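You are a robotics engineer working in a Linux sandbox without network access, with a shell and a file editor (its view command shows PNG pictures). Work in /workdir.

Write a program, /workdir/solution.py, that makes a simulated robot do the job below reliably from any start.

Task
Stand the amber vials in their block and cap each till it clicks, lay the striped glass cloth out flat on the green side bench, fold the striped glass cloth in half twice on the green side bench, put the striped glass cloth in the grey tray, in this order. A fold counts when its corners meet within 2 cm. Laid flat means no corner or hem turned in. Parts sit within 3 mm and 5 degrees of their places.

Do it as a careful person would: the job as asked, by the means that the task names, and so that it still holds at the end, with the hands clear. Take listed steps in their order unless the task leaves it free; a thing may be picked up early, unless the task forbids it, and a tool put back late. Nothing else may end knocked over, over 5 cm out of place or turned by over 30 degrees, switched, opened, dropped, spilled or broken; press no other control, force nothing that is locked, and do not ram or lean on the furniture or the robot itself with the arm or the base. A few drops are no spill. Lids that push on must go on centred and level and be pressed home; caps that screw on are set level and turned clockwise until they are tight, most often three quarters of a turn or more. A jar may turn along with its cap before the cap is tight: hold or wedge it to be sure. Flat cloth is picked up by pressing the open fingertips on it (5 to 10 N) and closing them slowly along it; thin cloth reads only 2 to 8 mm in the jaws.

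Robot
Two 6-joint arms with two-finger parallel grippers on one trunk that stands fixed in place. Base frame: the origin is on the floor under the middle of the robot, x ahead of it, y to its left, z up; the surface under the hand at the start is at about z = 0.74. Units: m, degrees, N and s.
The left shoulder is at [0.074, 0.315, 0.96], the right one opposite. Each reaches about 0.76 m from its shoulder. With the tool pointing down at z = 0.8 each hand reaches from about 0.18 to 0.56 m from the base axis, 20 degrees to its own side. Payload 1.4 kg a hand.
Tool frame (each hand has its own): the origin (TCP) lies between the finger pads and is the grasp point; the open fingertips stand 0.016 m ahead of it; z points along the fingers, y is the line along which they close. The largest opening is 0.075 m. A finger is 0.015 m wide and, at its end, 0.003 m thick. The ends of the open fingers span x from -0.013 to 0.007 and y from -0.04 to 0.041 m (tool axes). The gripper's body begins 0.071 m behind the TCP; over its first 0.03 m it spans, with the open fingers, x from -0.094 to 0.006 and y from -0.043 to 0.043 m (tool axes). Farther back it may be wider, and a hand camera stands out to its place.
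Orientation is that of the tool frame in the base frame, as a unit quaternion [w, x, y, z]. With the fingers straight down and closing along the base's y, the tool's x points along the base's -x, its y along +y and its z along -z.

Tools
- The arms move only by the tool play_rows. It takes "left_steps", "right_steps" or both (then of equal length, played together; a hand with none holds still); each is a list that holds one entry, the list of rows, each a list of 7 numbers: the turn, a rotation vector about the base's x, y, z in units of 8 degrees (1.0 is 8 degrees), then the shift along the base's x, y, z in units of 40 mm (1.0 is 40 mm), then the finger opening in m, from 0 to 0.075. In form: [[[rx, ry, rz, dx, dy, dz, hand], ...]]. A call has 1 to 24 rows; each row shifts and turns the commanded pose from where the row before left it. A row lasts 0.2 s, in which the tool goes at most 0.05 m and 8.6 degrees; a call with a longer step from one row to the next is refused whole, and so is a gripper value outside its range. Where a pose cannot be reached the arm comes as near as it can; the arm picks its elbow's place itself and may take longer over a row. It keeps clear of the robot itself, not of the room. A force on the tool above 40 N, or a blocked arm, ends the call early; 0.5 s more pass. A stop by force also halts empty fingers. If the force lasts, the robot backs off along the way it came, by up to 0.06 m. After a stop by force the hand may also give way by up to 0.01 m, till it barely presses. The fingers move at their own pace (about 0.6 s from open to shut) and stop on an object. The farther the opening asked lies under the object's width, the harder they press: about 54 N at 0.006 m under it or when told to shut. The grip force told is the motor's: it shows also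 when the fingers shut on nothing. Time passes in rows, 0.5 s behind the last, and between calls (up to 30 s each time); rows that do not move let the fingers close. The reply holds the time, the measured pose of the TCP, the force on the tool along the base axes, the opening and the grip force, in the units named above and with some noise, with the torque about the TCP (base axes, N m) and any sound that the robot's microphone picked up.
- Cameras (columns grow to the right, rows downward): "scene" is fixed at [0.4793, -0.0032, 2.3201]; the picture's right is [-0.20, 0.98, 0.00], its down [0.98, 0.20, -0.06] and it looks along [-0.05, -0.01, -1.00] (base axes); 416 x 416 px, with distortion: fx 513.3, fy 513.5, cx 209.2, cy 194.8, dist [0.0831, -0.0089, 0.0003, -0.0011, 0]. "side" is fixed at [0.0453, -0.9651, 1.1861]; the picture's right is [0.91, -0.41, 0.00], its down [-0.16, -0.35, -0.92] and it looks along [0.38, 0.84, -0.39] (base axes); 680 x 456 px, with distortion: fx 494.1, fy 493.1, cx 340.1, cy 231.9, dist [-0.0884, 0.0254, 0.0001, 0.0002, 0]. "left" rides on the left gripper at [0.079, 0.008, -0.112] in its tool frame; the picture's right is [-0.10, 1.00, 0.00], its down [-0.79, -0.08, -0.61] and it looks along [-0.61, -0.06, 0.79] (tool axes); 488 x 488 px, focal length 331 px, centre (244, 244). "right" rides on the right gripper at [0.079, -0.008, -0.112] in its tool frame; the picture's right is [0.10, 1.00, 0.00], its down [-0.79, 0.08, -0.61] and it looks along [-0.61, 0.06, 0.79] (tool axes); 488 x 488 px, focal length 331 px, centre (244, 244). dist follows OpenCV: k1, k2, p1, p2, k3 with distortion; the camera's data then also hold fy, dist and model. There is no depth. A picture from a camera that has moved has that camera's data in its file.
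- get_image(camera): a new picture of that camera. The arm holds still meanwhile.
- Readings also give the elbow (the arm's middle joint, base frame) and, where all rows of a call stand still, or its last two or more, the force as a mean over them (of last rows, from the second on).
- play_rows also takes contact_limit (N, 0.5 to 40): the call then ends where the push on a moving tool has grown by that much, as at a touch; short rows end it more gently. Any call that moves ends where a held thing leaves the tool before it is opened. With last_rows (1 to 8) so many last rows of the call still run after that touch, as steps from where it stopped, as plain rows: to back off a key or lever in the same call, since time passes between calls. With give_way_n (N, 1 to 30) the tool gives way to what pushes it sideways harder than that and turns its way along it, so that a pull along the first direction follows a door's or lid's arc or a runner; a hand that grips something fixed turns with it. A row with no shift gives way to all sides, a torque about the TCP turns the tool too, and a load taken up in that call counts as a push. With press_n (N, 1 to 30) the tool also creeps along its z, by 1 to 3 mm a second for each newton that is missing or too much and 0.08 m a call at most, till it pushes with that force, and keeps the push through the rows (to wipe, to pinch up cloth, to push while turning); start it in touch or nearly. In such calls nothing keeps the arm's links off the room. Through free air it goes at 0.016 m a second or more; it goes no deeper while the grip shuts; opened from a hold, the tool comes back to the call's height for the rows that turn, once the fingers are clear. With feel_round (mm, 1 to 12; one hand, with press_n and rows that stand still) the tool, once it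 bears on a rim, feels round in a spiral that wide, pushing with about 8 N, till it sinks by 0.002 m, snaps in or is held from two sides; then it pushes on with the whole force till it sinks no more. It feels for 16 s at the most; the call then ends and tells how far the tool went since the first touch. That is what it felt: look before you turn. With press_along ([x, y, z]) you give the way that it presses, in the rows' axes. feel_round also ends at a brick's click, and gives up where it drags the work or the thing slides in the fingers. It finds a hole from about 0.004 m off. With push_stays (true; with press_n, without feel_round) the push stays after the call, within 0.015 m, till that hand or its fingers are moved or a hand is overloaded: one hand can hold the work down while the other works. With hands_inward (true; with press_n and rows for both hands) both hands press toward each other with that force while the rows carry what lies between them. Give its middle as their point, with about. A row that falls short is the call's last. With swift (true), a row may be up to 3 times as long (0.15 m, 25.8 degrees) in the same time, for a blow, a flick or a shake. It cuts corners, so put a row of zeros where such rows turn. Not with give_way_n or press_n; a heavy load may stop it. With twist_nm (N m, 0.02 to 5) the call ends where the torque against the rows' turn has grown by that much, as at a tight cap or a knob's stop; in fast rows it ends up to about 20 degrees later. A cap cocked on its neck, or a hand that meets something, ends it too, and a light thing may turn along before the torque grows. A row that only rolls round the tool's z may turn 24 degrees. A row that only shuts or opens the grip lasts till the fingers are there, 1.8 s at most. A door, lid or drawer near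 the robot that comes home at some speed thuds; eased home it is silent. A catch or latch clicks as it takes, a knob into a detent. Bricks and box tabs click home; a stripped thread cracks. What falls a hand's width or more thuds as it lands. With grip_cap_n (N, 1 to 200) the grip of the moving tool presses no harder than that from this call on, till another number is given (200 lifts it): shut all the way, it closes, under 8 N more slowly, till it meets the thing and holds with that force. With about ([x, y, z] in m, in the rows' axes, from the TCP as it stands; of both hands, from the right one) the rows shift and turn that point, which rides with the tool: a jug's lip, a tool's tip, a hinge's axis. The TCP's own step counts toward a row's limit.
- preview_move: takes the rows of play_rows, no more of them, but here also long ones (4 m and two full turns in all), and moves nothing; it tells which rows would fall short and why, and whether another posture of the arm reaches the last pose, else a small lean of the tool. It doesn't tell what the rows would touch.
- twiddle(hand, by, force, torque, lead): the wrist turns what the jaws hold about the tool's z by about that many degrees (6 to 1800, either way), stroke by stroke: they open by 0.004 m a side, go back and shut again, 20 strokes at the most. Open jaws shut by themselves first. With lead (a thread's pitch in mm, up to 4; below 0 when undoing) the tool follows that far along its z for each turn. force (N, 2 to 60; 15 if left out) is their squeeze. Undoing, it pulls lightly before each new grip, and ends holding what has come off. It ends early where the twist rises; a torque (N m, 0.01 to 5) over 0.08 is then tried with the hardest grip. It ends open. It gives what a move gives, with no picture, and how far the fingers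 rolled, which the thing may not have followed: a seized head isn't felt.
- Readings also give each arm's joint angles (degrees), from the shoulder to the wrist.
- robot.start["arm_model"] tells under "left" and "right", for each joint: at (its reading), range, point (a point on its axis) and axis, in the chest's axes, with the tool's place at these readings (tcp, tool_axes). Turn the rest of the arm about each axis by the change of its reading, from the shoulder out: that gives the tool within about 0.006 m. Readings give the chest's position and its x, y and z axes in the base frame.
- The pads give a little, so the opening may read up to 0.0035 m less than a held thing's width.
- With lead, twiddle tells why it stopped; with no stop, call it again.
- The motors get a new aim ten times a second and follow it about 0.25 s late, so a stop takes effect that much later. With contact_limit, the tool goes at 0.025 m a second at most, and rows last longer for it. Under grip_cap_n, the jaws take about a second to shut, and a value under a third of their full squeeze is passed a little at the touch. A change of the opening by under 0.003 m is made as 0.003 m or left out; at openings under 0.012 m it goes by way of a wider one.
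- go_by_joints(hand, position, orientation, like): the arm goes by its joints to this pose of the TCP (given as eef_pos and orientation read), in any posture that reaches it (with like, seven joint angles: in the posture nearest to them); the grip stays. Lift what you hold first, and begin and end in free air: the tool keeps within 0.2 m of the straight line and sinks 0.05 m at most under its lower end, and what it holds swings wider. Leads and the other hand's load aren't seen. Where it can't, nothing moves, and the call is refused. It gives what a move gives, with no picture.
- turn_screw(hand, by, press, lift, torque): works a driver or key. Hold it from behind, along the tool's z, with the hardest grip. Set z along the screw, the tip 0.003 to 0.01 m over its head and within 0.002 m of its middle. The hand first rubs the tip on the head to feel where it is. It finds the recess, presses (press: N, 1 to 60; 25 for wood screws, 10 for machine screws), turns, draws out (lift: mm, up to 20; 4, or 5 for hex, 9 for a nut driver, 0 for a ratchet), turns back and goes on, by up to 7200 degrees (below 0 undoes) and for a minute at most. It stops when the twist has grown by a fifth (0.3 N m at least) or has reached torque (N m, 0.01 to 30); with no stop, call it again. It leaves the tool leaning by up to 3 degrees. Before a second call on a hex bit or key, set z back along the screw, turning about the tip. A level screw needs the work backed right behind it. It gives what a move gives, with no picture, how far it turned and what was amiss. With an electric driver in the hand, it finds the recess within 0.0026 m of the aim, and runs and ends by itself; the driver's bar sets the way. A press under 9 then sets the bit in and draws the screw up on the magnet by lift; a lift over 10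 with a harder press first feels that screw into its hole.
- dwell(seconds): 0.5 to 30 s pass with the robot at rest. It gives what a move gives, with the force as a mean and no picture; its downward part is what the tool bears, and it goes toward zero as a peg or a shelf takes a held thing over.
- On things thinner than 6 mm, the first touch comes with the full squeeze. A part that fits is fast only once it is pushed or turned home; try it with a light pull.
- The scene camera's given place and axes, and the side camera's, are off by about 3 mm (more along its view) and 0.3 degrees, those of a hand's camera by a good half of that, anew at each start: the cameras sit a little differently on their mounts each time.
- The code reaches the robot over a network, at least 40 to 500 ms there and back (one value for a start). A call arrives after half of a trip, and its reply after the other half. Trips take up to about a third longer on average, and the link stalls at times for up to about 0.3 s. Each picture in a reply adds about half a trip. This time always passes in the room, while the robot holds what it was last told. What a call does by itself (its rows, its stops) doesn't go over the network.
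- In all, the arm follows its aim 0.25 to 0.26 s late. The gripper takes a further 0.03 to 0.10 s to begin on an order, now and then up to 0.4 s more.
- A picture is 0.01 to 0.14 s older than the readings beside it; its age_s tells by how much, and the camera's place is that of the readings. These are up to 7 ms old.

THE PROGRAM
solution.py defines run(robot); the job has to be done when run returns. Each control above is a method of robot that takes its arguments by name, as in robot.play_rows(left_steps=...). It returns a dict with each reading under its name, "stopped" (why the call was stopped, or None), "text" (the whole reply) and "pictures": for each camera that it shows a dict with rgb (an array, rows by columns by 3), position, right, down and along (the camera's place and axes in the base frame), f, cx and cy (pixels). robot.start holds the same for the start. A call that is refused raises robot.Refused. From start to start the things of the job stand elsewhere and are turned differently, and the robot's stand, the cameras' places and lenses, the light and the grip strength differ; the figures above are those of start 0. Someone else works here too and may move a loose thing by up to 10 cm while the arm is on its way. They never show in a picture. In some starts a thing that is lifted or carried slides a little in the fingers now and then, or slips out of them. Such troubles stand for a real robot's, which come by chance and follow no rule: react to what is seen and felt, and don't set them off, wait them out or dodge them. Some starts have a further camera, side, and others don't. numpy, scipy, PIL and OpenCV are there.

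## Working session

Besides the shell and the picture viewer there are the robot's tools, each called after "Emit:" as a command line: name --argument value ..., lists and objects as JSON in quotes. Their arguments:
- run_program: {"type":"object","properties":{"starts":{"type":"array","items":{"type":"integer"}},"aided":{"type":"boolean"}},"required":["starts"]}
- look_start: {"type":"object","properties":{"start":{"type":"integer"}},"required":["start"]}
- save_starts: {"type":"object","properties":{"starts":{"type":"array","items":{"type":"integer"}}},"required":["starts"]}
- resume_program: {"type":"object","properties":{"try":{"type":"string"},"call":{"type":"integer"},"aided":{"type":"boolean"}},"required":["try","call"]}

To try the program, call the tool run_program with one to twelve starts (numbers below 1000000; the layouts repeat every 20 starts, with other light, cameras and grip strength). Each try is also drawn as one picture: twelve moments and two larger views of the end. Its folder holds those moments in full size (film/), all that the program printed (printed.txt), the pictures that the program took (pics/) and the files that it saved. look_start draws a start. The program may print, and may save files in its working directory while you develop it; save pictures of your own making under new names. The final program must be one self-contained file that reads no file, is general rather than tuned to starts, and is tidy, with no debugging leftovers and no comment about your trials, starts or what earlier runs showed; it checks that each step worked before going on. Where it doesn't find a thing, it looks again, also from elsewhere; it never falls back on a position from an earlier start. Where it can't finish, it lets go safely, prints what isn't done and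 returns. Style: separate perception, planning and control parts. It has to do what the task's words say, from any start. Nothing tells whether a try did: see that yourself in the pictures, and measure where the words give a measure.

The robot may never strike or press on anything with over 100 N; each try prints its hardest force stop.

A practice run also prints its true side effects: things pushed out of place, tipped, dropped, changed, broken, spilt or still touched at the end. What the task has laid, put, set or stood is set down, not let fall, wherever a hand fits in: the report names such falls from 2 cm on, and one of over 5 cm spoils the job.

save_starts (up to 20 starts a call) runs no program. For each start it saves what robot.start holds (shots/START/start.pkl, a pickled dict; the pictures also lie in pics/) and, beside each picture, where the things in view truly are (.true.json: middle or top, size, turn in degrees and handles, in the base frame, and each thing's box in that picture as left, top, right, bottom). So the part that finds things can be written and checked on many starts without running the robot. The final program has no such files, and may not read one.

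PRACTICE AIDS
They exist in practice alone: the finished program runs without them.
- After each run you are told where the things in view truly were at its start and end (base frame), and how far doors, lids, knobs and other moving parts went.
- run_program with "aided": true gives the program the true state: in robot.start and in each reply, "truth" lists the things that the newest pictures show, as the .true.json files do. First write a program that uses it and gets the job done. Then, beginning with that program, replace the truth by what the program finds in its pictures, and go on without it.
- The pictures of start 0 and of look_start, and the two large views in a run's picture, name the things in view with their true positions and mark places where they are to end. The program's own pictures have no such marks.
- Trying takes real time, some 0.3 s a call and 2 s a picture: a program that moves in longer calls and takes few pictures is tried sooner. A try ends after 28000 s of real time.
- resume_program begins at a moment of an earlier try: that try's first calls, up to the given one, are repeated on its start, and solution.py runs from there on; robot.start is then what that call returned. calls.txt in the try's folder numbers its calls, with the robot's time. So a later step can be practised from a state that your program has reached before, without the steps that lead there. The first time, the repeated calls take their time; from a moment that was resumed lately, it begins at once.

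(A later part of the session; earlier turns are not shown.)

Emit:
run_program --starts '[100,109,110,111,113,102,103,105,112,114,115,117]' --aided true

```text
start 100: the program ran to its end; ended at 390 s after 288 calls; force stops 0; side effects: none; picture: runs/014_start100/film.png
truly, at the start (base frame, m): amber vial middle [0.515, 0.42, 0.766], turned 52.0 degrees; amber vial middle [0.289, 0.198, 0.766], turned 8.0 degrees; amber vial middle [0.665, 0.475, 0.766], turned -99.0 degrees; amber vial middle [0.597, 0.507, 0.766], turned 42.0 degrees; white snap cap middle [0.367, 0.4, 0.746], turned 42.0 degrees; white snap cap middle [0.497, 0.167, 0.746], turned -69.0 degrees; white snap cap middle [0.316, 0.267, 0.746], turned 51.0 degrees; white snap cap middle [0.392, 0.197, 0.746], turned -103.0 degrees; striped glass cloth middle [0.489, -0.044, 0.763], its own corners [[0.587, -0.025, 0.741], [0.57, -0.131, 0.741], [0.483, -0.042, 0.785], [0.416, 0.075, 0.742]], 23% lying open; green side bench top [0.542, 0.01, 0.74], turned -90.0 degrees; grey tray top [0.472, -0.409, 0.744], turned -94.0 degrees; long vial block middle [0.442, 0.38, 0.751], turned -90.0 degrees
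truly, at the end (base frame, m): amber vial middle [0.439, 0.36, 0.772], turned 66.0 degrees; amber vial middle [0.438, 0.319, 0.772], turned 33.0 degrees; amber vial middle [0.442, 0.444, 0.772], turned -78.0 degrees; amber vial middle [0.44, 0.403, 0.772], turned 61.0 degrees; white snap cap middle [0.439, 0.36, 0.795], turned 22.0 degrees; white snap cap middle [0.442, 0.444, 0.795], turned -24.0 degrees; white snap cap middle [0.438, 0.319, 0.795], turned 58.0 degrees; white snap cap middle [0.44, 0.403, 0.795], turned -86.0 degrees; striped glass cloth middle [0.489, -0.044, 0.763], its own corners [[0.587, -0.025, 0.741], [0.57, -0.131, 0.741], [0.483, -0.042, 0.785], [0.416, 0.075, 0.742]], 23% lying open; green side bench top [0.542, 0.01, 0.74], turned -90.0 degrees; grey tray top [0.472, -0.409, 0.744], turned -94.0 degrees; long vial block middle [0.439, 0.381, 0.751], turned -92.0 degrees; grey tray middle [0.472, -0.409, 0.755], turned -94.0 degrees

start 109: the program ran to its end; ended at 1373 s after 899 calls; force stops 0; side effects: none; picture: runs/014_start109/film.png
truly, at the start (base frame, m): amber vial middle [0.523, 0.394, 0.766], turned 145.0 degrees; amber vial middle [0.408, 0.372, 0.766], turned 6.0 degrees; amber vial middle [0.633, 0.032, 0.766], turned 15.0 degrees; amber vial middle [0.244, 0.224, 0.766], turned 166.0 degrees; white snap cap middle [0.333, 0.451, 0.746], turned 93.0 degrees; white snap cap middle [0.492, 0.165, 0.746], turned 51.0 degrees; white snap cap middle [0.295, 0.215, 0.746], turned -14.0 degrees; white snap cap middle [0.605, 0.186, 0.746], turned -94.0 degrees; striped glass cloth middle [0.403, -0.215, 0.763], its own corners [[0.511, -0.236, 0.741], [0.452, -0.331, 0.741], [0.393, -0.2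, 0.781], [0.354, -0.07, 0.741]], 25% lying open; green side bench top [0.492, -0.14, 0.74], turned -90.0 degrees; grey tray top [0.505, -0.545, 0.744], turned -94.0 degrees; long vial block middle [0.392, 0.23, 0.751], turned -90.0 degrees
truly, at the end (base frame, m): amber vial middle [0.401, 0.259, 0.774], turned 114.0 degrees; amber vial middle [0.387, 0.209, 0.772], turned 35.0 degrees; amber vial middle [0.391, 0.292, 0.772], turned 76.0 degrees; amber vial middle [0.386, 0.167, 0.772], turned -167.0 degrees; white snap cap middle [0.387, 0.209, 0.795], turned -13.0 degrees; white snap cap middle [0.391, 0.292, 0.795], turned 67.0 degrees; white snap cap middle [0.386, 0.167, 0.795], turned 9.0 degrees; white snap cap middle [0.605, 0.186, 0.746], turned -94.0 degrees; striped glass cloth middle [0.403, -0.215, 0.763], its own corners [[0.511, -0.236, 0.741], [0.452, -0.331, 0.741], [0.393, -0.2, 0.781], [0.354, -0.07, 0.741]], 25% lying open; green side bench top [0.492, -0.14, 0.74], turned -90.0 degrees; grey tray top [0.505, -0.545, 0.744], turned -94.0 degrees; long vial block middle [0.388, 0.229, 0.751], turned -92.0 degrees; grey tray middle [0.505, -0.545, 0.755], turned -94.0 degrees

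start 110: the program ran to its end; ended at 516 s after 350 calls; force stops 0; side effects: none; picture: runs/014_start110/film.png
truly, at the start (base frame, m): amber vial middle [0.547, 0.601, 0.766], turned 95.0 degrees; amber vial middle [0.438, 0.768, 0.766], turned -45.0 degrees; amber vial middle [0.282, 0.803, 0.766], turned 100.0 degrees; amber vial middle [0.566, 0.736, 0.766], turned -168.0 degrees; white snap cap middle [0.317, 0.576, 0.746], turned -165.0 degrees; white snap cap middle [0.291, 0.678, 0.746], turned -72.0 degrees; white snap cap middle [0.506, 0.534, 0.746], turned -97.0 degrees; white snap cap middle [0.394, 0.395, 0.746], turned -45.0 degrees; striped glass cloth middle [0.405, 0.214, 0.762], its own corners [[0.516, 0.213, 0.741], [0.479, 0.123, 0.741], [0.381, 0.224, 0.754], [0.354, 0.362, 0.743]], 25% lying open; green side bench top [0.492, 0.26, 0.74], turned -90.0 degrees; grey tray top [0.52, -0.15, 0.744], turned -116.0 degrees; long vial block middle [0.392, 0.63, 0.751], turned -90.0 degrees; grey tray middle [0.52, -0.15, 0.755], turned -116.0 degrees
truly, at the end (base frame, m): amber vial middle [0.393, 0.61, 0.772], turned 64.0 degrees; amber vial middle [0.393, 0.652, 0.772], turned -106.0 degrees; amber vial middle [0.393, 0.568, 0.772], turned 35.0 degrees; amber vial middle [0.393, 0.694, 0.772], turned 153.0 degrees; white snap cap middle [0.393, 0.61, 0.795], turned 108.0 degrees; white snap cap middle [0.393, 0.652, 0.795], turned -131.0 degrees; white snap cap middle [0.393, 0.694, 0.795], turned -123.0 degrees; white snap cap middle [0.393, 0.568, 0.795], turned -61.0 degrees; striped glass cloth middle [0.405, 0.214, 0.762], its own corners [[0.516, 0.213, 0.741], [0.479, 0.123, 0.741], [0.381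, 0.224, 0.754], [0.354, 0.362, 0.743]], 25% lying open; green side bench top [0.492, 0.26, 0.74], turned -90.0 degrees; grey tray top [0.52, -0.15, 0.744], turned -116.0 degrees; long vial block middle [0.392, 0.631, 0.751], turned -90.0 degrees; blue box middle [0.142, -0.785, 0.767], turned -90.0 degrees

start 111: the program ran to its end; ended at 308 s after 278 calls; force stops 0; side effects: none; picture: runs/014_start111/film.png
truly, at the start (base frame, m): amber vial middle [0.621, 0.35, 0.766], turned -74.0 degrees; amber vial middle [0.336, 0.228, 0.766], turned 165.0 degrees; amber vial middle [0.695, 0.428, 0.766], turned -136.0 degrees; amber vial middle [0.542, 0.373, 0.766], turned 64.0 degrees; white snap cap middle [0.402, 0.044, 0.746], turned -166.0 degrees; white snap cap middle [0.462, 0.104, 0.746], turned -14.0 degrees; white snap cap middle [0.609, 0.121, 0.746], turned -149.0 degrees; white snap cap middle [0.313, 0.372, 0.746], turned -126.0 degrees; striped glass cloth middle [0.48, -0.158, 0.759], its own corners [[0.594, -0.168, 0.741], [0.553, -0.256, 0.741], [0.469, -0.158, 0.77], [0.453, -0.004, 0.741]], 27% lying open; green side bench top [0.542, -0.09, 0.74], turned -90.0 degrees; grey tray top [0.462, -0.444, 0.744], turned -111.0 degrees; long vial block middle [0.442, 0.28, 0.751], turned -90.0 degrees; grey tray middle [0.462, -0.444, 0.755], turned -111.0 degrees
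truly, at the end (base frame, m): amber vial middle [0.442, 0.3, 0.772], turned -38.0 degrees; amber vial middle [0.442, 0.218, 0.772], turned -180.0 degrees; amber vial middle [0.442, 0.342, 0.772], turned -108.0 degrees; amber vial middle [0.442, 0.258, 0.772], turned 83.0 degrees; white snap cap middle [0.442, 0.258, 0.795], turned -129.0 degrees; white snap cap middle [0.442, 0.3, 0.795], turned 13.0 degrees; white snap cap middle [0.442, 0.342, 0.795], turned -91.0 degrees; white snap cap middle [0.442, 0.218, 0.795], turned -143.0 degrees; striped glass cloth middle [0.48, -0.158, 0.759], its own corners [[0.594, -0.168, 0.741], [0.553, -0.256, 0.741], [0.469, -0.158, 0.77], [0.453, -0.004, 0.741]], 27% lying open; green side bench top [0.542, -0.09, 0.74], turned -90.0 degrees; grey tray top [0.462, -0.444, 0.744], turned -111.0 degrees; grey tray middle [0.462, -0.444, 0.755], turned -111.0 degrees; long vial block middle [0.442, 0.28, 0.751], turned -90.0 degrees

start 113: the program ran to its end; ended at 789 s after 659 calls; force stops 1, the hardest at 40 N; side effects: none; picture: runs/014_start113/film.png
truly, at the start (base frame, m): amber vial middle [0.349, -0.102, 0.766], turned 133.0 degrees; amber vial middle [0.43, 0.275, 0.766], turned -140.0 degrees; amber vial middle [0.646, 0.044, 0.766], turned 18.0 degrees; amber vial middle [0.555, 0.194, 0.766], turned 116.0 degrees; white snap cap middle [0.699, 0.242, 0.746], turned 57.0 degrees; white snap cap middle [0.351, -0.012, 0.746], turned 128.0 degrees; white snap cap middle [0.337, 0.348, 0.746], turned -16.0 degrees; white snap cap middle [0.367, 0.141, 0.746], turned -171.0 degrees; striped glass cloth middle [0.476, -0.306, 0.76], its own corners [[0.587, -0.305, 0.741],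 [0.534, -0.406, 0.741], [0.44, -0.28, 0.787], [0.419, -0.162, 0.746]], 25% lying open; green side bench top [0.592, -0.24, 0.74], turned -90.0 degrees; grey tray top [0.621, -0.606, 0.744], turned -111.0 degrees; long vial block middle [0.492, 0.13, 0.751], turned -90.0 degrees
truly, at the end (base frame, m): amber vial middle [0.466, 0.12, 0.772], turned -171.0 degrees; amber vial middle [0.46, 0.078, 0.772], turned -134.0 degrees; amber vial middle [0.484, 0.415, 0.753], turned 105.0 degrees; amber vial middle [0.423, 0.372, 0.752], turned 136.0 degrees; white snap cap middle [0.699, 0.242, 0.746], turned 57.0 degrees; white snap cap middle [0.351, -0.012, 0.746], turned 128.0 degrees; white snap cap middle [0.46, 0.078, 0.795], turned -33.0 degrees; white snap cap middle [0.367, 0.141, 0.746], turned -171.0 degrees; striped glass cloth middle [0.476, -0.306, 0.76], its own corners [[0.587, -0.305, 0.741], [0.534, -0.406, 0.741], [0.44, -0.28, 0.787], [0.419, -0.162, 0.746]], 25% lying open; green side bench top [0.592, -0.24, 0.74], turned -90.0 degrees; grey tray top [0.621, -0.606, 0.744], turned -111.0 degrees

start 102: the program ran to its end; ended at 307 s after 243 calls; force stops 0; side effects: none; picture: runs/014_start102/film.png
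truly, at the start (base frame, m): amber vial middle [0.512, 0.531, 0.766], turned -118.0 degrees; amber vial middle [0.303, 0.291, 0.766], turned -128.0 degrees; amber vial middle [0.478, 0.473, 0.766], turned 55.0 degrees; amber vial middle [0.538, 0.198, 0.766], turned 138.0 degrees; white snap cap middle [0.268, 0.493, 0.746], turned -164.0 degrees; white snap cap middle [0.308, 0.362, 0.746], turned 178.0 degrees; white snap cap middle [0.442, 0.258, 0.746], turned 18.0 degrees; white snap cap middle [0.512, 0.348, 0.746], turned 155.0 degrees; striped glass cloth middle [0.437, -0.021, 0.76], its own corners [[0.548, -0.038, 0.741], [0.484, -0.122, 0.741], [0.432, -0.01, 0.783], [0.366, 0.124, 0.741]], 26% lying open; green side bench top [0.492, 0.01, 0.74], turned -90.0 degrees; grey tray top [0.461, -0.309, 0.744], turned -107.0 degrees; long vial block middle [0.392, 0.38, 0.751], turned -90.0 degrees; grey tray middle [0.461, -0.309, 0.755], turned -107.0 degrees
truly, at the end (base frame, m): amber vial middle [0.392, 0.443, 0.772], turned -104.0 degrees; amber vial middle [0.393, 0.316, 0.772], turned -125.0 degrees; amber vial middle [0.392, 0.359, 0.772], turned 75.0 degrees; amber vial middle [0.392, 0.4, 0.772], turned 140.0 degrees; white snap cap middle [0.392, 0.359, 0.795], turned 154.0 degrees; white snap cap middle [0.393, 0.316, 0.795], turned 164.0 degrees; white snap cap middle [0.392, 0.4, 0.795], turned 24.0 degrees; white snap cap middle [0.392, 0.443, 0.795], turned 149.0 degrees; striped glass cloth middle [0.437, -0.021, 0.76], its own corners [[0.548, -0.038, 0.741], [0.484, -0.122, 0.741], [0.432, -0.01, 0.783], [0.366, 0.124, 0.741]], 26% lying open; green side bench top [0.492, 0.01, 0.74], turned -90.0 degrees; grey tray top [0.461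, -0.309, 0.744], turned -107.0 degrees; long vial block middle [0.392, 0.38, 0.751], turned -90.0 degrees; grey tray middle [0.461, -0.309, 0.755], turned -107.0 degrees

start 103: the program ran to its end; ended at 387 s after 261 calls; force stops 0; side effects: none; picture: runs/014_start103/film.png
truly, at the start (base frame, m): amber vial middle [0.589, 0.37, 0.766], turned -1.0 degrees; amber vial middle [0.299, 0.215, 0.766], turned -170.0 degrees; amber vial middle [0.594, 0.02, 0.766], turned -37.0 degrees; amber vial middle [0.457, 0.054, 0.766], turned -140.0 degrees; white snap cap middle [0.333, 0.09, 0.746], turned -95.0 degrees; white snap cap middle [0.347, 0.157, 0.746], turned 167.0 degrees; white snap cap middle [0.52, 0.288, 0.746], turned -81.0 degrees; white snap cap middle [0.371, 0.25, 0.746], turned 100.0 degrees; striped glass cloth middle [0.508, -0.197, 0.761], its own corners [[0.609, -0.224, 0.741], [0.53, -0.302, 0.758], [0.479, -0.16, 0.791], [0.506, -0.051, 0.746]], 24% lying open; green side bench top [0.542, -0.19, 0.74], turned -90.0 degrees; grey tray top [0.476, -0.535, 0.744], turned -71.0 degrees; long vial block middle [0.442, 0.18, 0.751], turned -90.0 degrees
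truly, at the end (base frame, m): amber vial middle [0.442, 0.2, 0.772], turned -15.0 degrees; amber vial middle [0.441, 0.116, 0.772], turned -150.0 degrees; amber vial middle [0.442, 0.243, 0.772], turned 30.0 degrees; amber vial middle [0.441, 0.159, 0.772], turned -67.0 degrees; white snap cap middle [0.442, 0.2, 0.795], turned -57.0 degrees; white snap cap middle [0.441, 0.159, 0.795], turned -167.0 degrees; white snap cap middle [0.442, 0.243, 0.795], turned -79.0 degrees; white snap cap middle [0.441, 0.116, 0.795], turned 110.0 degrees; striped glass cloth middle [0.508, -0.197, 0.761], its own corners [[0.609, -0.224, 0.741], [0.53, -0.302, 0.758], [0.479, -0.16, 0.791], [0.506, -0.051, 0.746]], 24% lying open; grey tray top [0.476, -0.535, 0.744], turned -71.0 degrees; grey tray middle [0.476, -0.535, 0.755], turned -71.0 degrees; long vial block middle [0.442, 0.18, 0.751], turned -90.0 degrees

start 105: the program ran to its end; ended at 641 s after 503 calls; force stops 0; side effects: none; picture: runs/014_start105/film.png
truly, at the start (base frame, m): amber vial middle [0.258, 0.205, 0.766], turned -9.0 degrees; amber vial middle [0.273, 0.491, 0.766], turned -31.0 degrees; amber vial middle [0.413, 0.296, 0.766], turned -133.0 degrees; amber vial middle [0.57, 0.171, 0.766], turned 60.0 degrees; white snap cap middle [0.489, 0.101, 0.746], turned 49.0 degrees; white snap cap middle [0.411, 0.352, 0.746], turned 86.0 degrees; white snap cap middle [0.316, 0.122, 0.746], turned 114.0 degrees; white snap cap middle [0.25, 0.27, 0.746], turned -152.0 degrees; striped glass cloth middle [0.382, -0.09, 0.762], its own corners [[0.491, -0.076, 0.741], [0.468, -0.182, 0.741], [0.373, -0.079, 0.777], [0.285, 0.022, 0.741]], 28% lying open; grey tray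 top [0.391, -0.409, 0.744], turned -105.0 degrees; long vial block middle [0.342, 0.28, 0.751], turned -90.0 degrees; grey tray middle [0.391, -0.409, 0.755], turned -105.0 degrees
truly, at the end (base frame, m): amber vial middle [0.342, 0.209, 0.774], turned 7.0 degrees; amber vial middle [0.342, 0.26, 0.772], turned -35.0 degrees; amber vial middle [0.341, 0.302, 0.772], turned -95.0 degrees; amber vial middle [0.341, 0.344, 0.772], turned 63.0 degrees; white snap cap middle [0.489, 0.101, 0.746], turned 49.0 degrees; white snap cap middle [0.341, 0.344, 0.795], turned 66.0 degrees; white snap cap middle [0.341, 0.302, 0.795], turned 138.0 degrees; white snap cap middle [0.342, 0.26, 0.795], turned -145.0 degrees; striped glass cloth middle [0.382, -0.09, 0.762], its own corners [[0.491, -0.076, 0.741], [0.468, -0.182, 0.741], [0.373, -0.079, 0.777], [0.285, 0.022, 0.741]], 28% lying open; grey tray top [0.391, -0.409, 0.744], turned -105.0 degrees; grey tray middle [0.391, -0.409, 0.755], turned -105.0 degrees; long vial block middle [0.341, 0.281, 0.751], turned -90.0 degrees

start 112: the program ran to its end; ended at 339 s after 275 calls; force stops 0; side effects: none; picture: runs/014_start112/film.png
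truly, at the start (base frame, m): amber vial middle [0.562, 0.374, 0.766], turned 141.0 degrees; amber vial middle [0.47, 0.171, 0.766], turned -125.0 degrees; amber vial middle [0.309, 0.223, 0.766], turned -84.0 degrees; amber vial middle [0.293, 0.307, 0.766], turned -162.0 degrees; white snap cap middle [0.688, 0.231, 0.746], turned -58.0 degrees; white snap cap middle [0.242, 0.369, 0.746], turned -106.0 degrees; white snap cap middle [0.322, 0.433, 0.746], turned -73.0 degrees; white snap cap middle [0.498, 0.063, 0.746], turned -158.0 degrees; striped glass cloth middle [0.445, -0.11, 0.76], its own corners [[0.547, -0.074, 0.741], [0.54, -0.182, 0.741], [0.395, -0.083, 0.779], [0.31, 0.013, 0.745]], 26% lying open; green side bench top [0.492, -0.04, 0.74], turned -90.0 degrees; grey tray top [0.493, -0.378, 0.744], turned -93.0 degrees; long vial block middle [0.392, 0.33, 0.751], turned -90.0 degrees
truly, at the end (base frame, m): amber vial middle [0.39, 0.392, 0.772], turned 117.0 degrees; amber vial middle [0.391, 0.35, 0.772], turned -68.0 degrees; amber vial middle [0.389, 0.308, 0.772], turned -25.0 degrees; amber vial middle [0.389, 0.267, 0.772], turned -166.0 degrees; white snap cap middle [0.39, 0.392, 0.795], turned -53.0 degrees; white snap cap middle [0.389, 0.267, 0.795], turned -128.0 degrees; white snap cap middle [0.389, 0.308, 0.795], turned -120.0 degrees; white snap cap middle [0.391, 0.35, 0.795], turned -132.0 degrees; striped glass cloth middle [0.445, -0.11, 0.76], its own corners [[0.547, -0.074, 0.741], [0.54, -0.182, 0.741], [0.395, -0.083, 0.779], [0.31, 0.013, 0.745]], 26% lying open; green side bench top [0.492, -0.04, 0.74], turned -90.0 degrees; grey tray top [0.493, -0.378, 0.744], turned -93.0 degrees; long vial block middle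 [0.389, 0.33, 0.751], turned -91.0 degrees; grey tray middle [0.493, -0.378, 0.755], turned -93.0 degrees

start 114: the program ran to its end; ended at 286 s after 246 calls; force stops 0; side effects: none; picture: runs/014_start114/film.png
truly, at the start (base frame, m): amber vial middle [0.333, 0.371, 0.766], turned -68.0 degrees; amber vial middle [0.316, 0.428, 0.766], turned -43.0 degrees; amber vial middle [0.563, 0.461, 0.766], turned 88.0 degrees; amber vial middle [0.515, 0.538, 0.766], turned -7.0 degrees; white snap cap middle [0.421, 0.524, 0.746], turned 178.0 degrees; white snap cap middle [0.587, 0.14, 0.746], turned 165.0 degrees; white snap cap middle [0.503, 0.112, 0.746], turned -10.0 degrees; white snap cap middle [0.475, 0.264, 0.746], turned -144.0 degrees; striped glass cloth middle [0.427, -0.049, 0.759], its own corners [[0.542, -0.077, 0.741], [0.486, -0.167, 0.741], [0.415, -0.031, 0.763], [0.374, 0.092, 0.745]], 26% lying open; green side bench top [0.492, 0.01, 0.74], turned -90.0 degrees; grey tray top [0.495, -0.328, 0.744], turned -83.0 degrees; long vial block middle [0.392, 0.38, 0.751], turned -90.0 degrees; grey tray middle [0.495, -0.328, 0.755], turned -83.0 degrees
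truly, at the end (base frame, m): amber vial middle [0.391, 0.317, 0.772], turned -81.0 degrees; amber vial middle [0.392, 0.359, 0.772], turned -29.0 degrees; amber vial middle [0.391, 0.443, 0.772], turned 61.0 degrees; amber vial middle [0.391, 0.401, 0.772], turned -44.0 degrees; white snap cap middle [0.392, 0.359, 0.795], turned 137.0 degrees; white snap cap middle [0.391, 0.443, 0.795], turned -178.0 degrees; white snap cap middle [0.391, 0.401, 0.795], turned 14.0 degrees; white snap cap middle [0.391, 0.317, 0.795], turned -139.0 degrees; striped glass cloth middle [0.427, -0.049, 0.759], its own corners [[0.542, -0.077, 0.741], [0.486, -0.167, 0.741], [0.415, -0.031, 0.763], [0.374, 0.092, 0.745]], 26% lying open; green side bench top [0.492, 0.01, 0.74], turned -90.0 degrees; grey tray top [0.495, -0.328, 0.744], turned -83.0 degrees; long vial block middle [0.391, 0.38, 0.751], turned -89.0 degrees; grey tray middle [0.495, -0.328, 0.755], turned -83.0 degrees

start 115: the program ran to its end; ended at 334 s after 244 calls; force stops 0; side effects: none; picture: runs/014_start115/film.png
truly, at the start (base frame, m): amber vial middle [0.382, 0.393, 0.766], turned 87.0 degrees; amber vial middle [0.566, 0.115, 0.766], turned -76.0 degrees; amber vial middle [0.37, 0.227, 0.766], turned -107.0 degrees; amber vial middle [0.546, 0.191, 0.766], turned -134.0 degrees; white snap cap middle [0.393, 0.577, 0.746], turned -116.0 degrees; white snap cap middle [0.654, 0.31, 0.746], turned 162.0 degrees; white snap cap middle [0.556, 0.465, 0.746], turned -85.0 degrees; white snap cap middle [0.515, 0.247, 0.746], turned -141.0 degrees; striped glass cloth middle [0.418, 0.053, 0.759], its own corners [[0.532, 0.048, 0.741], [0.488, -0.046, 0.741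], [0.406, 0.078, 0.769], [0.339, 0.181, 0.741]], 25% lying open; green side bench top [0.542, 0.01, 0.74], turned -90.0 degrees; grey tray top [0.465, -0.414, 0.744], turned -114.0 degrees; long vial block middle [0.442, 0.38, 0.751], turned -90.0 degrees
truly, at the end (base frame, m): amber vial middle [0.441, 0.358, 0.772], turned 112.0 degrees; amber vial middle [0.441, 0.443, 0.772], turned -55.0 degrees; amber vial middle [0.443, 0.317, 0.772], turned -94.0 degrees; amber vial middle [0.442, 0.401, 0.772], turned -122.0 degrees; white snap cap middle [0.443, 0.317, 0.795], turned -156.0 degrees; white snap cap middle [0.441, 0.443, 0.795], turned 162.0 degrees; white snap cap middle [0.442, 0.401, 0.795], turned -113.0 degrees; white snap cap middle [0.441, 0.358, 0.795], turned -134.0 degrees; striped glass cloth middle [0.418, 0.053, 0.759], its own corners [[0.532, 0.048, 0.741], [0.488, -0.046, 0.741], [0.406, 0.078, 0.769], [0.339, 0.181, 0.741]], 25% lying open; green side bench top [0.542, 0.01, 0.74], turned -90.0 degrees; grey tray top [0.465, -0.414, 0.744], turned -114.0 degrees; long vial block middle [0.442, 0.38, 0.751], turned -90.0 degrees; grey tray middle [0.465, -0.414, 0.755], turned -114.0 degrees

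start 117: the program ran to its end; ended at 323 s after 230 calls; force stops 0; side effects: none; picture: runs/014_start117/film.png
truly, at the start (base frame, m): amber vial middle [0.442, 0.232, 0.766], turned 166.0 degrees; amber vial middle [0.332, 0.514, 0.766], turned 164.0 degrees; amber vial middle [0.476, 0.625, 0.766], turned -20.0 degrees; amber vial middle [0.374, 0.278, 0.766], turned 138.0 degrees; white snap cap middle [0.373, 0.423, 0.746], turned 157.0 degrees; white snap cap middle [0.363, 0.624, 0.746], turned 18.0 degrees; white snap cap middle [0.316, 0.339, 0.746], turned 55.0 degrees; white snap cap middle [0.468, 0.344, 0.746], turned -90.0 degrees; striped glass cloth middle [0.472, 0.045, 0.759], its own corners [[0.585, 0.055, 0.741], [0.549, -0.054, 0.741], [0.417, 0.082, 0.742], [0.386, 0.166, 0.742]], 28% lying open; green side bench top [0.542, 0.11, 0.74], turned -90.0 degrees; grey tray top [0.529, -0.265, 0.744], turned -108.0 degrees; long vial block middle [0.442, 0.48, 0.751], turned -90.0 degrees; grey tray middle [0.529, -0.265, 0.755], turned -108.0 degrees
truly, at the end (base frame, m): amber vial middle [0.441, 0.501, 0.772], turned -144.0 degrees; amber vial middle [0.442, 0.459, 0.772], turned 165.0 degrees; amber vial middle [0.441, 0.543, 0.772], turned -68.0 degrees; amber vial middle [0.442, 0.417, 0.772], turned 142.0 degrees; white snap cap middle [0.442, 0.459, 0.795], turned 146.0 degrees; white snap cap middle [0.441, 0.543, 0.795], turned -30.0 degrees; white snap cap middle [0.442, 0.417, 0.795], turned 47.0 degrees; white snap cap middle [0.441, 0.501, 0.795], turned -96.0 degrees; striped glass cloth middle [0.472, 0.045, 0.759], its own corners [[0.585, 0.055, 0.741], [0.549, -0.054, 0.741], [0.417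, 0.082, 0.742], [0.386, 0.166, 0.742]], 28% lying open; green side bench top [0.542, 0.11, 0.74], turned -90.0 degrees; grey tray top [0.529, -0.265, 0.744], turned -108.0 degrees; long vial block middle [0.442, 0.48, 0.751], turned -90.0 degrees; grey tray middle [0.529, -0.265, 0.755], turned -108.0 degrees
```

```bash
cd /workdir && f() { grep -E "^take|  down|  IN|pressed|TROUBLE|first touch|slide|inspect|aside|stopped" runs/014_start$1/note.txt | sed -E "s/\{'stopped': 'stopped in row 2 \(left hand\): it sank[^']*',/{SANK/; s/the left tool went since the first touch//; s/  */ /g" | cut -c1-130 | head -$2; }; echo 105; f 105 24; echo 109; f 109 36; echo 113; f 113 48
```

```text
105
take vial [0.2552 0.2095 0.7399] tilt 5 heading -24
 down 12.6
 #47 t=70.0 play_rows {'': [0.0011, 0.0015, 0.0004]}
 IN -1.1
take vial [0.2776 0.4938 0.7399] tilt 0 heading 41
 down 9.5
 #82 t=114.8 play_rows {SANK '': [0.0009, 0.0, -0.0114]}
 IN -1.4
take vial [0.4132 0.2958 0.74 ] tilt 0 heading 0
 down 12.8
 #110 t=160.8 play_rows {'': [0.001, 0.0018, 0.0005]}
 IN -0.9
take vial [0.5686 0.1666 0.74 ] tilt 15 heading -14
 down 7.6
 IN -2.1
inspect vial 0 [-1.2969 -0.1881 -2.7204] 0.08
inspect vial 1 [-0.5208 -0.4607 -0.8577] 0.84
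inspect vial 2 [-0.1247 0.3077 -0.2788] 0.84
inspect vial 3 [-0.4905 0.5382 -0.6481] 0.92
inspect vial 0 [-0.7626 0.0232 -1.5622] 0.16
inspect vial 0 [-0.5782 -0.0018 -1.0304] 0.22
TROUBLE no vial was found 0.0749
TROUBLE no vial was found 0.0749
TROUBLE no vial was found 0.0749
109
take vial [0.2445 0.2249 0.74 ] tilt 5 heading -22
 down 11.4
 #45 t=68.0 play_rows {SANK '': [0.0024, -0.0023, -0.0158]}
 IN -3.7
take vial [0.408 0.3716 0.7399] tilt 0 heading 11
 down 10.7
 #65 t=103.8 play_rows {SANK '': [-0.0012, 0.0019, -0.0117]}
 IN -2.6
take vial [0.523 0.3941 0.74 ] tilt 0 heading 11
 down 10.3
 #92 t=151.0 play_rows {'': [-0.0004, 0.0016, -0.0001]}
 IN 10.9
 slide [ 0.3068 -0.3265 0.0534] 0.08695652173913043
 down 9.1
 IN 1.8
take vial [0.6363 0.0308 0.74 ] tilt 40 heading -25
aside [0.2852 0.0319 0.74 ] -50.0
take vial [0.2852 0.0319 0.74 ] tilt 0 heading -50
TROUBLE the vial has moved 0.0749
take vial [0.2889 0.044 0.7383] tilt 0 heading -48
 down 8.7
 IN -3.1
inspect vial 0 [-0.3307 0.14 -1.3862] 0.80
inspect vial 1 [-0.1173 0.7827 -1.2343] 0.88
inspect vial 2 [-1.1735 2.5091 -1.3419] 0.20
inspect vial 3 [-0.1013 -0.5424 -1.5265] 0.84
inspect vial 2 [-0.5595 0.4313 -0.4448] 0.08
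inspect vial 2 [ 0.2322 0.3452 -0.1346] 0.16
TROUBLE no vial was found 0.0749
TROUBLE no vial was found 0.0749
TROUBLE no vial was found 0.0749
TROUBLE no vial was found 0.0749
TROUBLE no vial was found 0.0749
TROUBLE no vial was found 0.0749
TROUBLE no vial was found 0.0749
TROUBLE no vial was found 0.0749
113
take vial [0.429 0.275 0.7399] tilt 5 heading -3
 down 10.0
 IN -2.3
take vial [ 0.349 -0.1014 0.74 ] tilt 10 heading -54
 down 10.1
 #70 t=96.3 play_rows {'': [0.0012, 0.0008, 0.0001]}
 IN 9.7
 slide [-0.0662 -0.4439 -0.1014] 0.05
TROUBLE the vial was lost 0.0
take vial [0.5522 0.1931 0.7399] tilt 10 heading -12
TROUBLE the vial could not be lined up 0.0238
aside [0.4099 0.2879 0.74 ] -2.000000000000002
take vial [0.4099 0.2879 0.74 ] tilt 0 heading -2
TROUBLE the vial could not be lined up 0.0238
aside [0.3997 0.3848 0.74 ] 14.0
take vial [0.3997 0.3848 0.74 ] tilt 0 heading 14
TROUBLE the vial could not be lined up 0.0234
aside [0.3997 0.3848 0.74 ] 14.0
take vial [0.3997 0.3848 0.74 ] tilt 0 heading 14
TROUBLE the vial could not be lined up 0.0234
aside [0.3997 0.3848 0.74 ] 14.0
take vial [0.3997 0.3848 0.74 ] tilt 0 heading 14
TROUBLE the vial is not where it was 0.0749
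take vial [0.3821 0.3775 0.7381] tilt 0 heading 13
TROUBLE the vial could not be lined up 0.0234
aside [0.3997 0.3848 0.74 ] 14.0
take vial [0.3997 0.3848 0.74 ] tilt 0 heading 14
TROUBLE the vial has moved 0.0745
take vial [0.3982 0.3771 0.7382] tilt 0 heading 12
TROUBLE the vial could not be lined up 0.0234
aside [0.3997 0.3848 0.74 ] 14.0
take vial [0.3997 0.3848 0.74 ] tilt 0 heading 14
TROUBLE the vial has moved 0.0749
take vial [0.3912 0.3805 0.7383] tilt 0 heading 13
TROUBLE the vial could not be lined up 0.0234
aside [0.3997 0.3848 0.74 ] 14.0
take vial [0.3997 0.3848 0.74 ] tilt 0 heading 14
TROUBLE the vial has moved 0.0749
take vial [0.3828 0.38 0.7382] tilt 0 heading 13
TROUBLE the vial could not be lined up 0.0234
aside [0.3997 0.3848 0.74 ] 14.0
 #537 t=640.4 play_rows {'stopped': 'stopped in row 2 (left hand): the force on the tool passed its limit at 40 N (the readings ar
take vial [0.6449 0.0426 0.74 ] tilt 40 heading -23
aside [0.3997 0.3848 0.74 ] 14.0
take vial [0.4092 0.3667 0.74 ] tilt 0 heading 30
TROUBLE the fingers did not get round the vial 0.041
take vial [0.4104 0.3639 0.7399] tilt 0 heading 30
TROUBLE the fingers did not get round the vial 0.041
```

```bash
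cd /workdir && sed -n 2,22p runs/014_start105/note.txt | cut -c1-150; ls runs/014_start105/d0[0-5]* runs/014_start113/d0[6-9]* runs/014_start109/d09* runs/014_start109/d10*| xargs -n1 basename | tr '\n' ' '; python3 - <<'E'
import pickle,numpy as np
for s,rng in (('105',range(44,60)),('113',range(67,78)),('109',range(89,106))):
    L=pickle.load(open(f'runs/014_start{s}/log.pkl','rb')); print(s)
    for i in rng:
        n,k,r=L[i]
        if n=='play_rows':
            rows=np.array(k['left_steps'][0]); print(i,len(rows),np.round(rows[:,3:6].sum(0)*40,1),np.round(rows[:,:3].sum(0)*8,1),rows[-1,6].round(4),r['left_eef_pos'],r['left_force'],[r['left_joint angles'][j] for j in (0,1,3,4,5)],r['left_opening'],'F' if 'feel_round' in k else '')
        elif r.get('truth'):
            p=np.array(L[i-1][2].get('left_eef_pos',[0,0,0])); print(i,'pic',[(t['centre'],t.get('tilt'),t.get('foot_top_z')) for t in r['truth'] if ('amber' in t['name'] or 'block' in t['name']) and np.hypot(*(np.array(t['centre'])-p)[:2])<0.07])
E
```

```text
   #21 t=17.7 play_rows {'left hand out of reach, approached as far as the arm can': "row 1 (row 1: the arm would meet the robot's body; short by 0.00
   #24 t=21.1 play_rows {'right hand out of reach, approached as far as the arm can': 'row 11 (row 11: joint 4 at its end (1 is at the shoulder); shor
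survey [0.94 0.86 0.96 1.   0.99 0.9  0.99 0.87 0.95 0.79] [ 0.3415  0.2817 -0.0226] [ 0.3942 -0.4084 -0.2565] 0.14716668604953176 [-0.86  0.61]
take vial [0.2552 0.2095 0.7399] tilt 5 heading -24
  low [-0.0344 -1.4229 -1.5513] [0.9465 0.6303 0.0699] 0.73 [('amber v', [2, -4], [0.74, 0.792], 0)]
  held [-0.4992 -0.1978  0.0896] lean 0.5 0.97
  block [-0.2873  1.1355  4.5238] 0.95
  miss [-2.5719  1.0074 61.5642]
  held [ 0.0172 -0.2634  0.0819] lean 0.1 0.93
  block [0.763 0.128 0.147] 0.90
  miss [ 0.1602  0.3637 26.2684]
  down 12.6
   #47 t=70.0 play_rows {'the left tool went since the first touch': [0.0011, 0.0015, 0.0004]}
  IN -1.1
take vial [0.2776 0.4938 0.7399] tilt 0 heading 41
  low [-1.2397  1.7402  0.0048] [ 1.6072 -1.2516 -0.4574] 0.75 [('amber v', [-5, -3], [0.74, 0.792], 0)]
  held [0.3296 0.0365 0.0315] lean -0.2 0.79
  block [-1.1457  0.3321 -6.7654] 0.94
  miss [-1.711   2.39   60.3017]
  held [0.1327 0.0076 0.0647] lean 0.3 0.93
  block [ 1.2464 -0.6141  1.3466] 0.83
d041_up.png d045_up.png d096_slide.png d100_up.png d104_up.png d065_up.png d067_up.png d074_slide.png d078_trouble.png 105
44 1 [ 1.1  2.1 -0.2] [-0.  -0.1  0.5] 0.0 [0.3407, 0.2174, 0.8136] [1.9, -0.7, -0.7] [15.6, 19.3, 121.3, 33.2, 92.8] 0.0234 
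45 pic [([0.34, 0.218, 0.799], 1, [0.773, 0.826]), ([0.342, 0.28, 0.751], 0, [0.74, 0.762])]
46 4 [ -1.5   0.7 -22.7] [0.3 1.4 0.1] 0.0 [0.3427, 0.2173, 0.8002] [-0.5, 1.0, 2.4] [15.4, 21.9, 121.5, 30.8, 92.6] 0.0234 
47 2 [0. 0. 0.] [0. 0. 0.] 0.0 [0.3435, 0.2199, 0.7856] [-2.1, -1.5, 7.4] [13.4, 25.0, 121.4, 28.8, 89.4] 0.0234 F
48 5 [ 0.9 -3.2  8.4] [-0.9 -0.1 -0. ] 0.0 [0.3438, 0.22, 0.7862] [-2.3, -1.1, 1.8] [13.4, 24.9, 121.4, 28.9, 89.4] 0.0234 
49 2 [-7.   0.8 25.4] [ 0.4  1.1 14.6] 0.0 [0.3417, 0.2241, 0.8042] [0.7, -0.4, -0.6] [12.2, 21.8, 120.8, 33.6, 91.7] 0.0234 
50 2 [0. 0. 0.] [0. 0. 0.] 0.0316 [0.3412, 0.2256, 0.8042] [0.0, -0.3, -1.0] [12.2, 21.9, 120.7, 34.0, 92.2] 0.0314 
51 4 [-4.4  7.4 57.3] [ 2.  -0.7  0.1] 0.0316 [0.3383, 0.2331, 0.8604] [-0.1, 0.9, -1.1] [12.1, 14.2, 116.0, 46.3, 94.2] 0.0314 
52 11 [-75.  256.1  -5.1] [-1.5  5.7 42.7] 0.075 [0.2675, 0.4903, 0.8656] [-0.1, 0.4, 1.3] [-42.1, 16.2, 112.6, 50.7, 94.7] 0.0749 
53 pic [([0.273, 0.491, 0.766], 0, [0.74, 0.792])]
54 1 [  1.2   0.9 -18.9] [-0.6 -0.6  0. ] 0.0406 [0.2685, 0.4912, 0.8471] [0.0, -0.1, 0.7] [-42.3, 18.2, 114.6, 46.5, 94.4] 0.041 
55 2 [ -0.3   4.  -24.3] [ -2.7  -2.1 -14. ] 0.0406 [0.268, 0.4955, 0.8233] [-0.6, -1.1, 0.8] [-42.9, 21.7, 116.1, 41.5, 90.8] 0.041 
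56 4 [ -0.5  -0.2 -36.4] [ 0.7  0.7 -0.7] 0.0406 [0.2677, 0.4953, 0.7876] [-0.5, -1.3, 0.5] [-42.6, 26.5, 119.0, 33.7, 91.2] 0.041 
57 pic [([0.273, 0.491, 0.766], 0, [0.74, 0.792])]
58 1 [10.2  6.3 -0.6] [ 1.1 -1.2  0.6] 0.0406 [0.2723, 0.4986, 0.7841] [-1.3, -1.2, 1.3] [-42.5, 27.4, 118.4, 32.9, 91.3] 0.041 
59 1 [-8.8 -9.4 -4.7] [-1.3  1.4 -0. ] 0.0406 [0.2698, 0.4934, 0.7813] [0.0, 0.4, 0.3] [-42.1, 27.6, 119.1, 32.6, 91.3] 0.041 
113
67 pic [([0.485, 0.109, 0.802], 4, [0.775, 0.829]), ([0.491, 0.067, 0.772], 0, [0.746, 0.798]), ([0.492, 0.13, 0.751], 0, [0.74, 0.762])]
68 4 [ -3.8   2.  -29.7] [0.8 0.6 0.2] 0.0 [0.4847, 0.1021, 0.8002] [-0.8, 0.8, 3.6] [25.3, 46.7, 79.8, 38.3, 96.4] 0.0238 
69 3 [ -0.    0.6 -11.5] [ 0.2 -0.  -0.7] 0.0 [0.4845, 0.1016, 0.7993] [-1.5, -0.8, 7.7] [25.4, 46.8, 79.8, 38.2, 96.5] 0.0238 
70 2 [0. 0. 0.] [0. 0. 0.] 0.0 [0.4866, 0.1055, 0.7994] [-1.8, 1.4, 6.1] [24.5, 46.0, 81.4, 36.3, 95.2] 0.0238 F
71 5 [10.9 -7.1 20.7] [-1.6 -2.7 -0.2] 0.0 [0.4937, 0.1073, 0.7999] [-2.2, -0.3, 0.0] [24.2, 46.4, 80.7, 35.7, 95.9] 0.0238 
72 1 [6.8 0.3 3.2] [ 0.  -1.3  0.3] 0.0 [0.4999, 0.1073, 0.8019] [-0.8, -0.3, 0.6] [24.1, 46.3, 80.5, 34.7, 96.4] 0.0238 
73 4 [0. 0. 0.] [0. 0. 0.] 0.0316 [0.5003, 0.1073, 0.8022] [0.2, 0.7, -0.4] [24.1, 46.4, 80.4, 34.7, 96.5] 0.0316 
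74 pic [([0.482, 0.11, 0.774], 64, [0.749, 0.799]), ([0.491, 0.067, 0.772], 0, [0.746, 0.798]), ([0.492, 0.13, 0.751], 0, [0.74, 0.762])]
75 1 [0. 0. 0.] [0. 0. 0.] 0.0 [0.5008, 0.1084, 0.8023] [-1.8, 0.5, 0.9] [24.0, 46.4, 80.4, 34.7, 96.6] 0.0 
76 2 [ 9.5 -2.1 24.8] [-0.4 -2.2 -0.6] 0.0 [0.5078, 0.1067, 0.8154] [0.3, -0.3, -0.2] [24.0, 45.9, 78.2, 36.2, 96.7] 0.0 
77 4 [-20.8  -0.5  15.4] [2.3 4.5 1.3] 0.0 [0.4944, 0.1056, 0.8535] [0.4, -0.6, 1.0] [25.0, 42.7, 74.4, 45.8, 97.8] 0.0 
109
89 pic [([0.39, 0.251, 0.797], 1, [0.77, 0.823]), ([0.391, 0.21, 0.772], 0, [0.746, 0.798]), ([0.391, 0.23, 0.751], 0, [0.74, 0.762])]
90 4 [ -0.1  -0.  -23.9] [0.  0.5 0. ] 0.0 [0.3905, 0.2516, 0.8011] [-0.1, 0.2, 4.8] [1.4, 29.9, 110.1, 37.5, 85.8] 0.0234 
91 3 [ -0.   -0.1 -11.6] [ 0. -0. -0.] 0.0 [0.3905, 0.2513, 0.7999] [-1.3, 0.0, 11.8] [1.5, 30.0, 110.1, 37.3, 85.8] 0.0234 
92 2 [0. 0. 0.] [0. 0. 0.] 0.0 [0.3907, 0.2543, 0.8001] [-2.4, 0.6, 6.4] [0.5, 31.4, 108.1, 39.7, 84.8] 0.0234 F
93 5 [ 4.4 -2.7 12.4] [-1.2 -1.   0.1] 0.0 [0.3958, 0.2545, 0.8017] [-0.7, -0.3, 0.0] [0.4, 31.5, 107.5, 39.5, 84.6] 0.0234 
94 1 [4.7 0.  2.1] [-0.1 -0.7  0.1] 0.0 [0.4023, 0.2559, 0.8044] [-2.2, -0.2, 0.1] [0.1, 31.5, 106.7, 39.3, 84.5] 0.0234 
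95 4 [0. 0. 0.] [0. 0. 0.] 0.0316 [0.4034, 0.2556, 0.8051] [-0.7, -0.3, 2.1] [0.1, 31.5, 106.5, 39.3, 84.5] 0.0314 
96 pic [([0.395, 0.251, 0.787], 16, [0.757, 0.816]), ([0.391, 0.209, 0.772], 0, [0.746, 0.798]), ([0.391, 0.23, 0.751], 0, [0.74, 0.762])]
97 1 [0. 0. 0.] [0. 0. 0.] 0.0 [0.4036, 0.2561, 0.8054] [-1.1, -0.3, 2.4] [0.1, 31.4, 106.5, 39.3, 84.5] 0.0211 
98 2 [10.9 -2.3 25.5] [-0.8 -2.1 -0. ] 0.0 [0.4142, 0.2556, 0.8202] [-1.2, 1.2, -0.9] [0.1, 30.3, 104.2, 41.0, 84.3] 0.0208 
99 4 [-18.   -1.1  18.9] [ 2.2  1.8 -0. ] 0.0 [0.4022, 0.255, 0.8539] [0.9, 0.7, 0.0] [0.9, 24.3, 104.6, 46.3, 85.9] 0.0208 
100 pic [([0.395, 0.249, 0.835], 18, [0.805, 0.865]), ([0.391, 0.209, 0.772], 0, [0.746, 0.798]), ([0.391, 0.23, 0.751], 0, [0.74, 0.762])]
101 4 [ 11.1   5.1 -26.2] [-14.8  18.9 -10.7] 0.0 [0.4135, 0.2595, 0.8227] [-2.2, -0.2, 0.8] [-3.4, 51.3, 74.8, 71.7, 74.4] 0.0208 
102 1 [-17.1  -2.    3.4] [ 0.9  1.7 -1.3] 0.0 [0.394, 0.258, 0.8174] [2.5, 0.8, -0.6] [-3.1, 51.0, 78.4, 71.9, 74.9] 0.0208 
103 1 [11.3 -2.9  2.4] [-0.8 -2.6  0.2] 0.0 [0.3999, 0.2566, 0.8208] [-1.1, -0.3, -0.4] [-2.8, 50.5, 77.7, 71.6, 74.6] 0.0208 
104 pic [([0.386, 0.249, 0.81], 10, [0.782, 0.838]), ([0.391, 0.209, 0.772], 0, [0.746, 0.798]), ([0.391, 0.23, 0.751], 0, [0.74, 0.762])]
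105 4 [ -9.1  -0.8 -25.5] [0.2 2.7 0.7] 0.0 [0.3977, 0.2562, 0.8055] [1.0, -0.3, -0.1] [-2.8, 51.8, 79.2, 68.9, 74.7] 0.0208 
```

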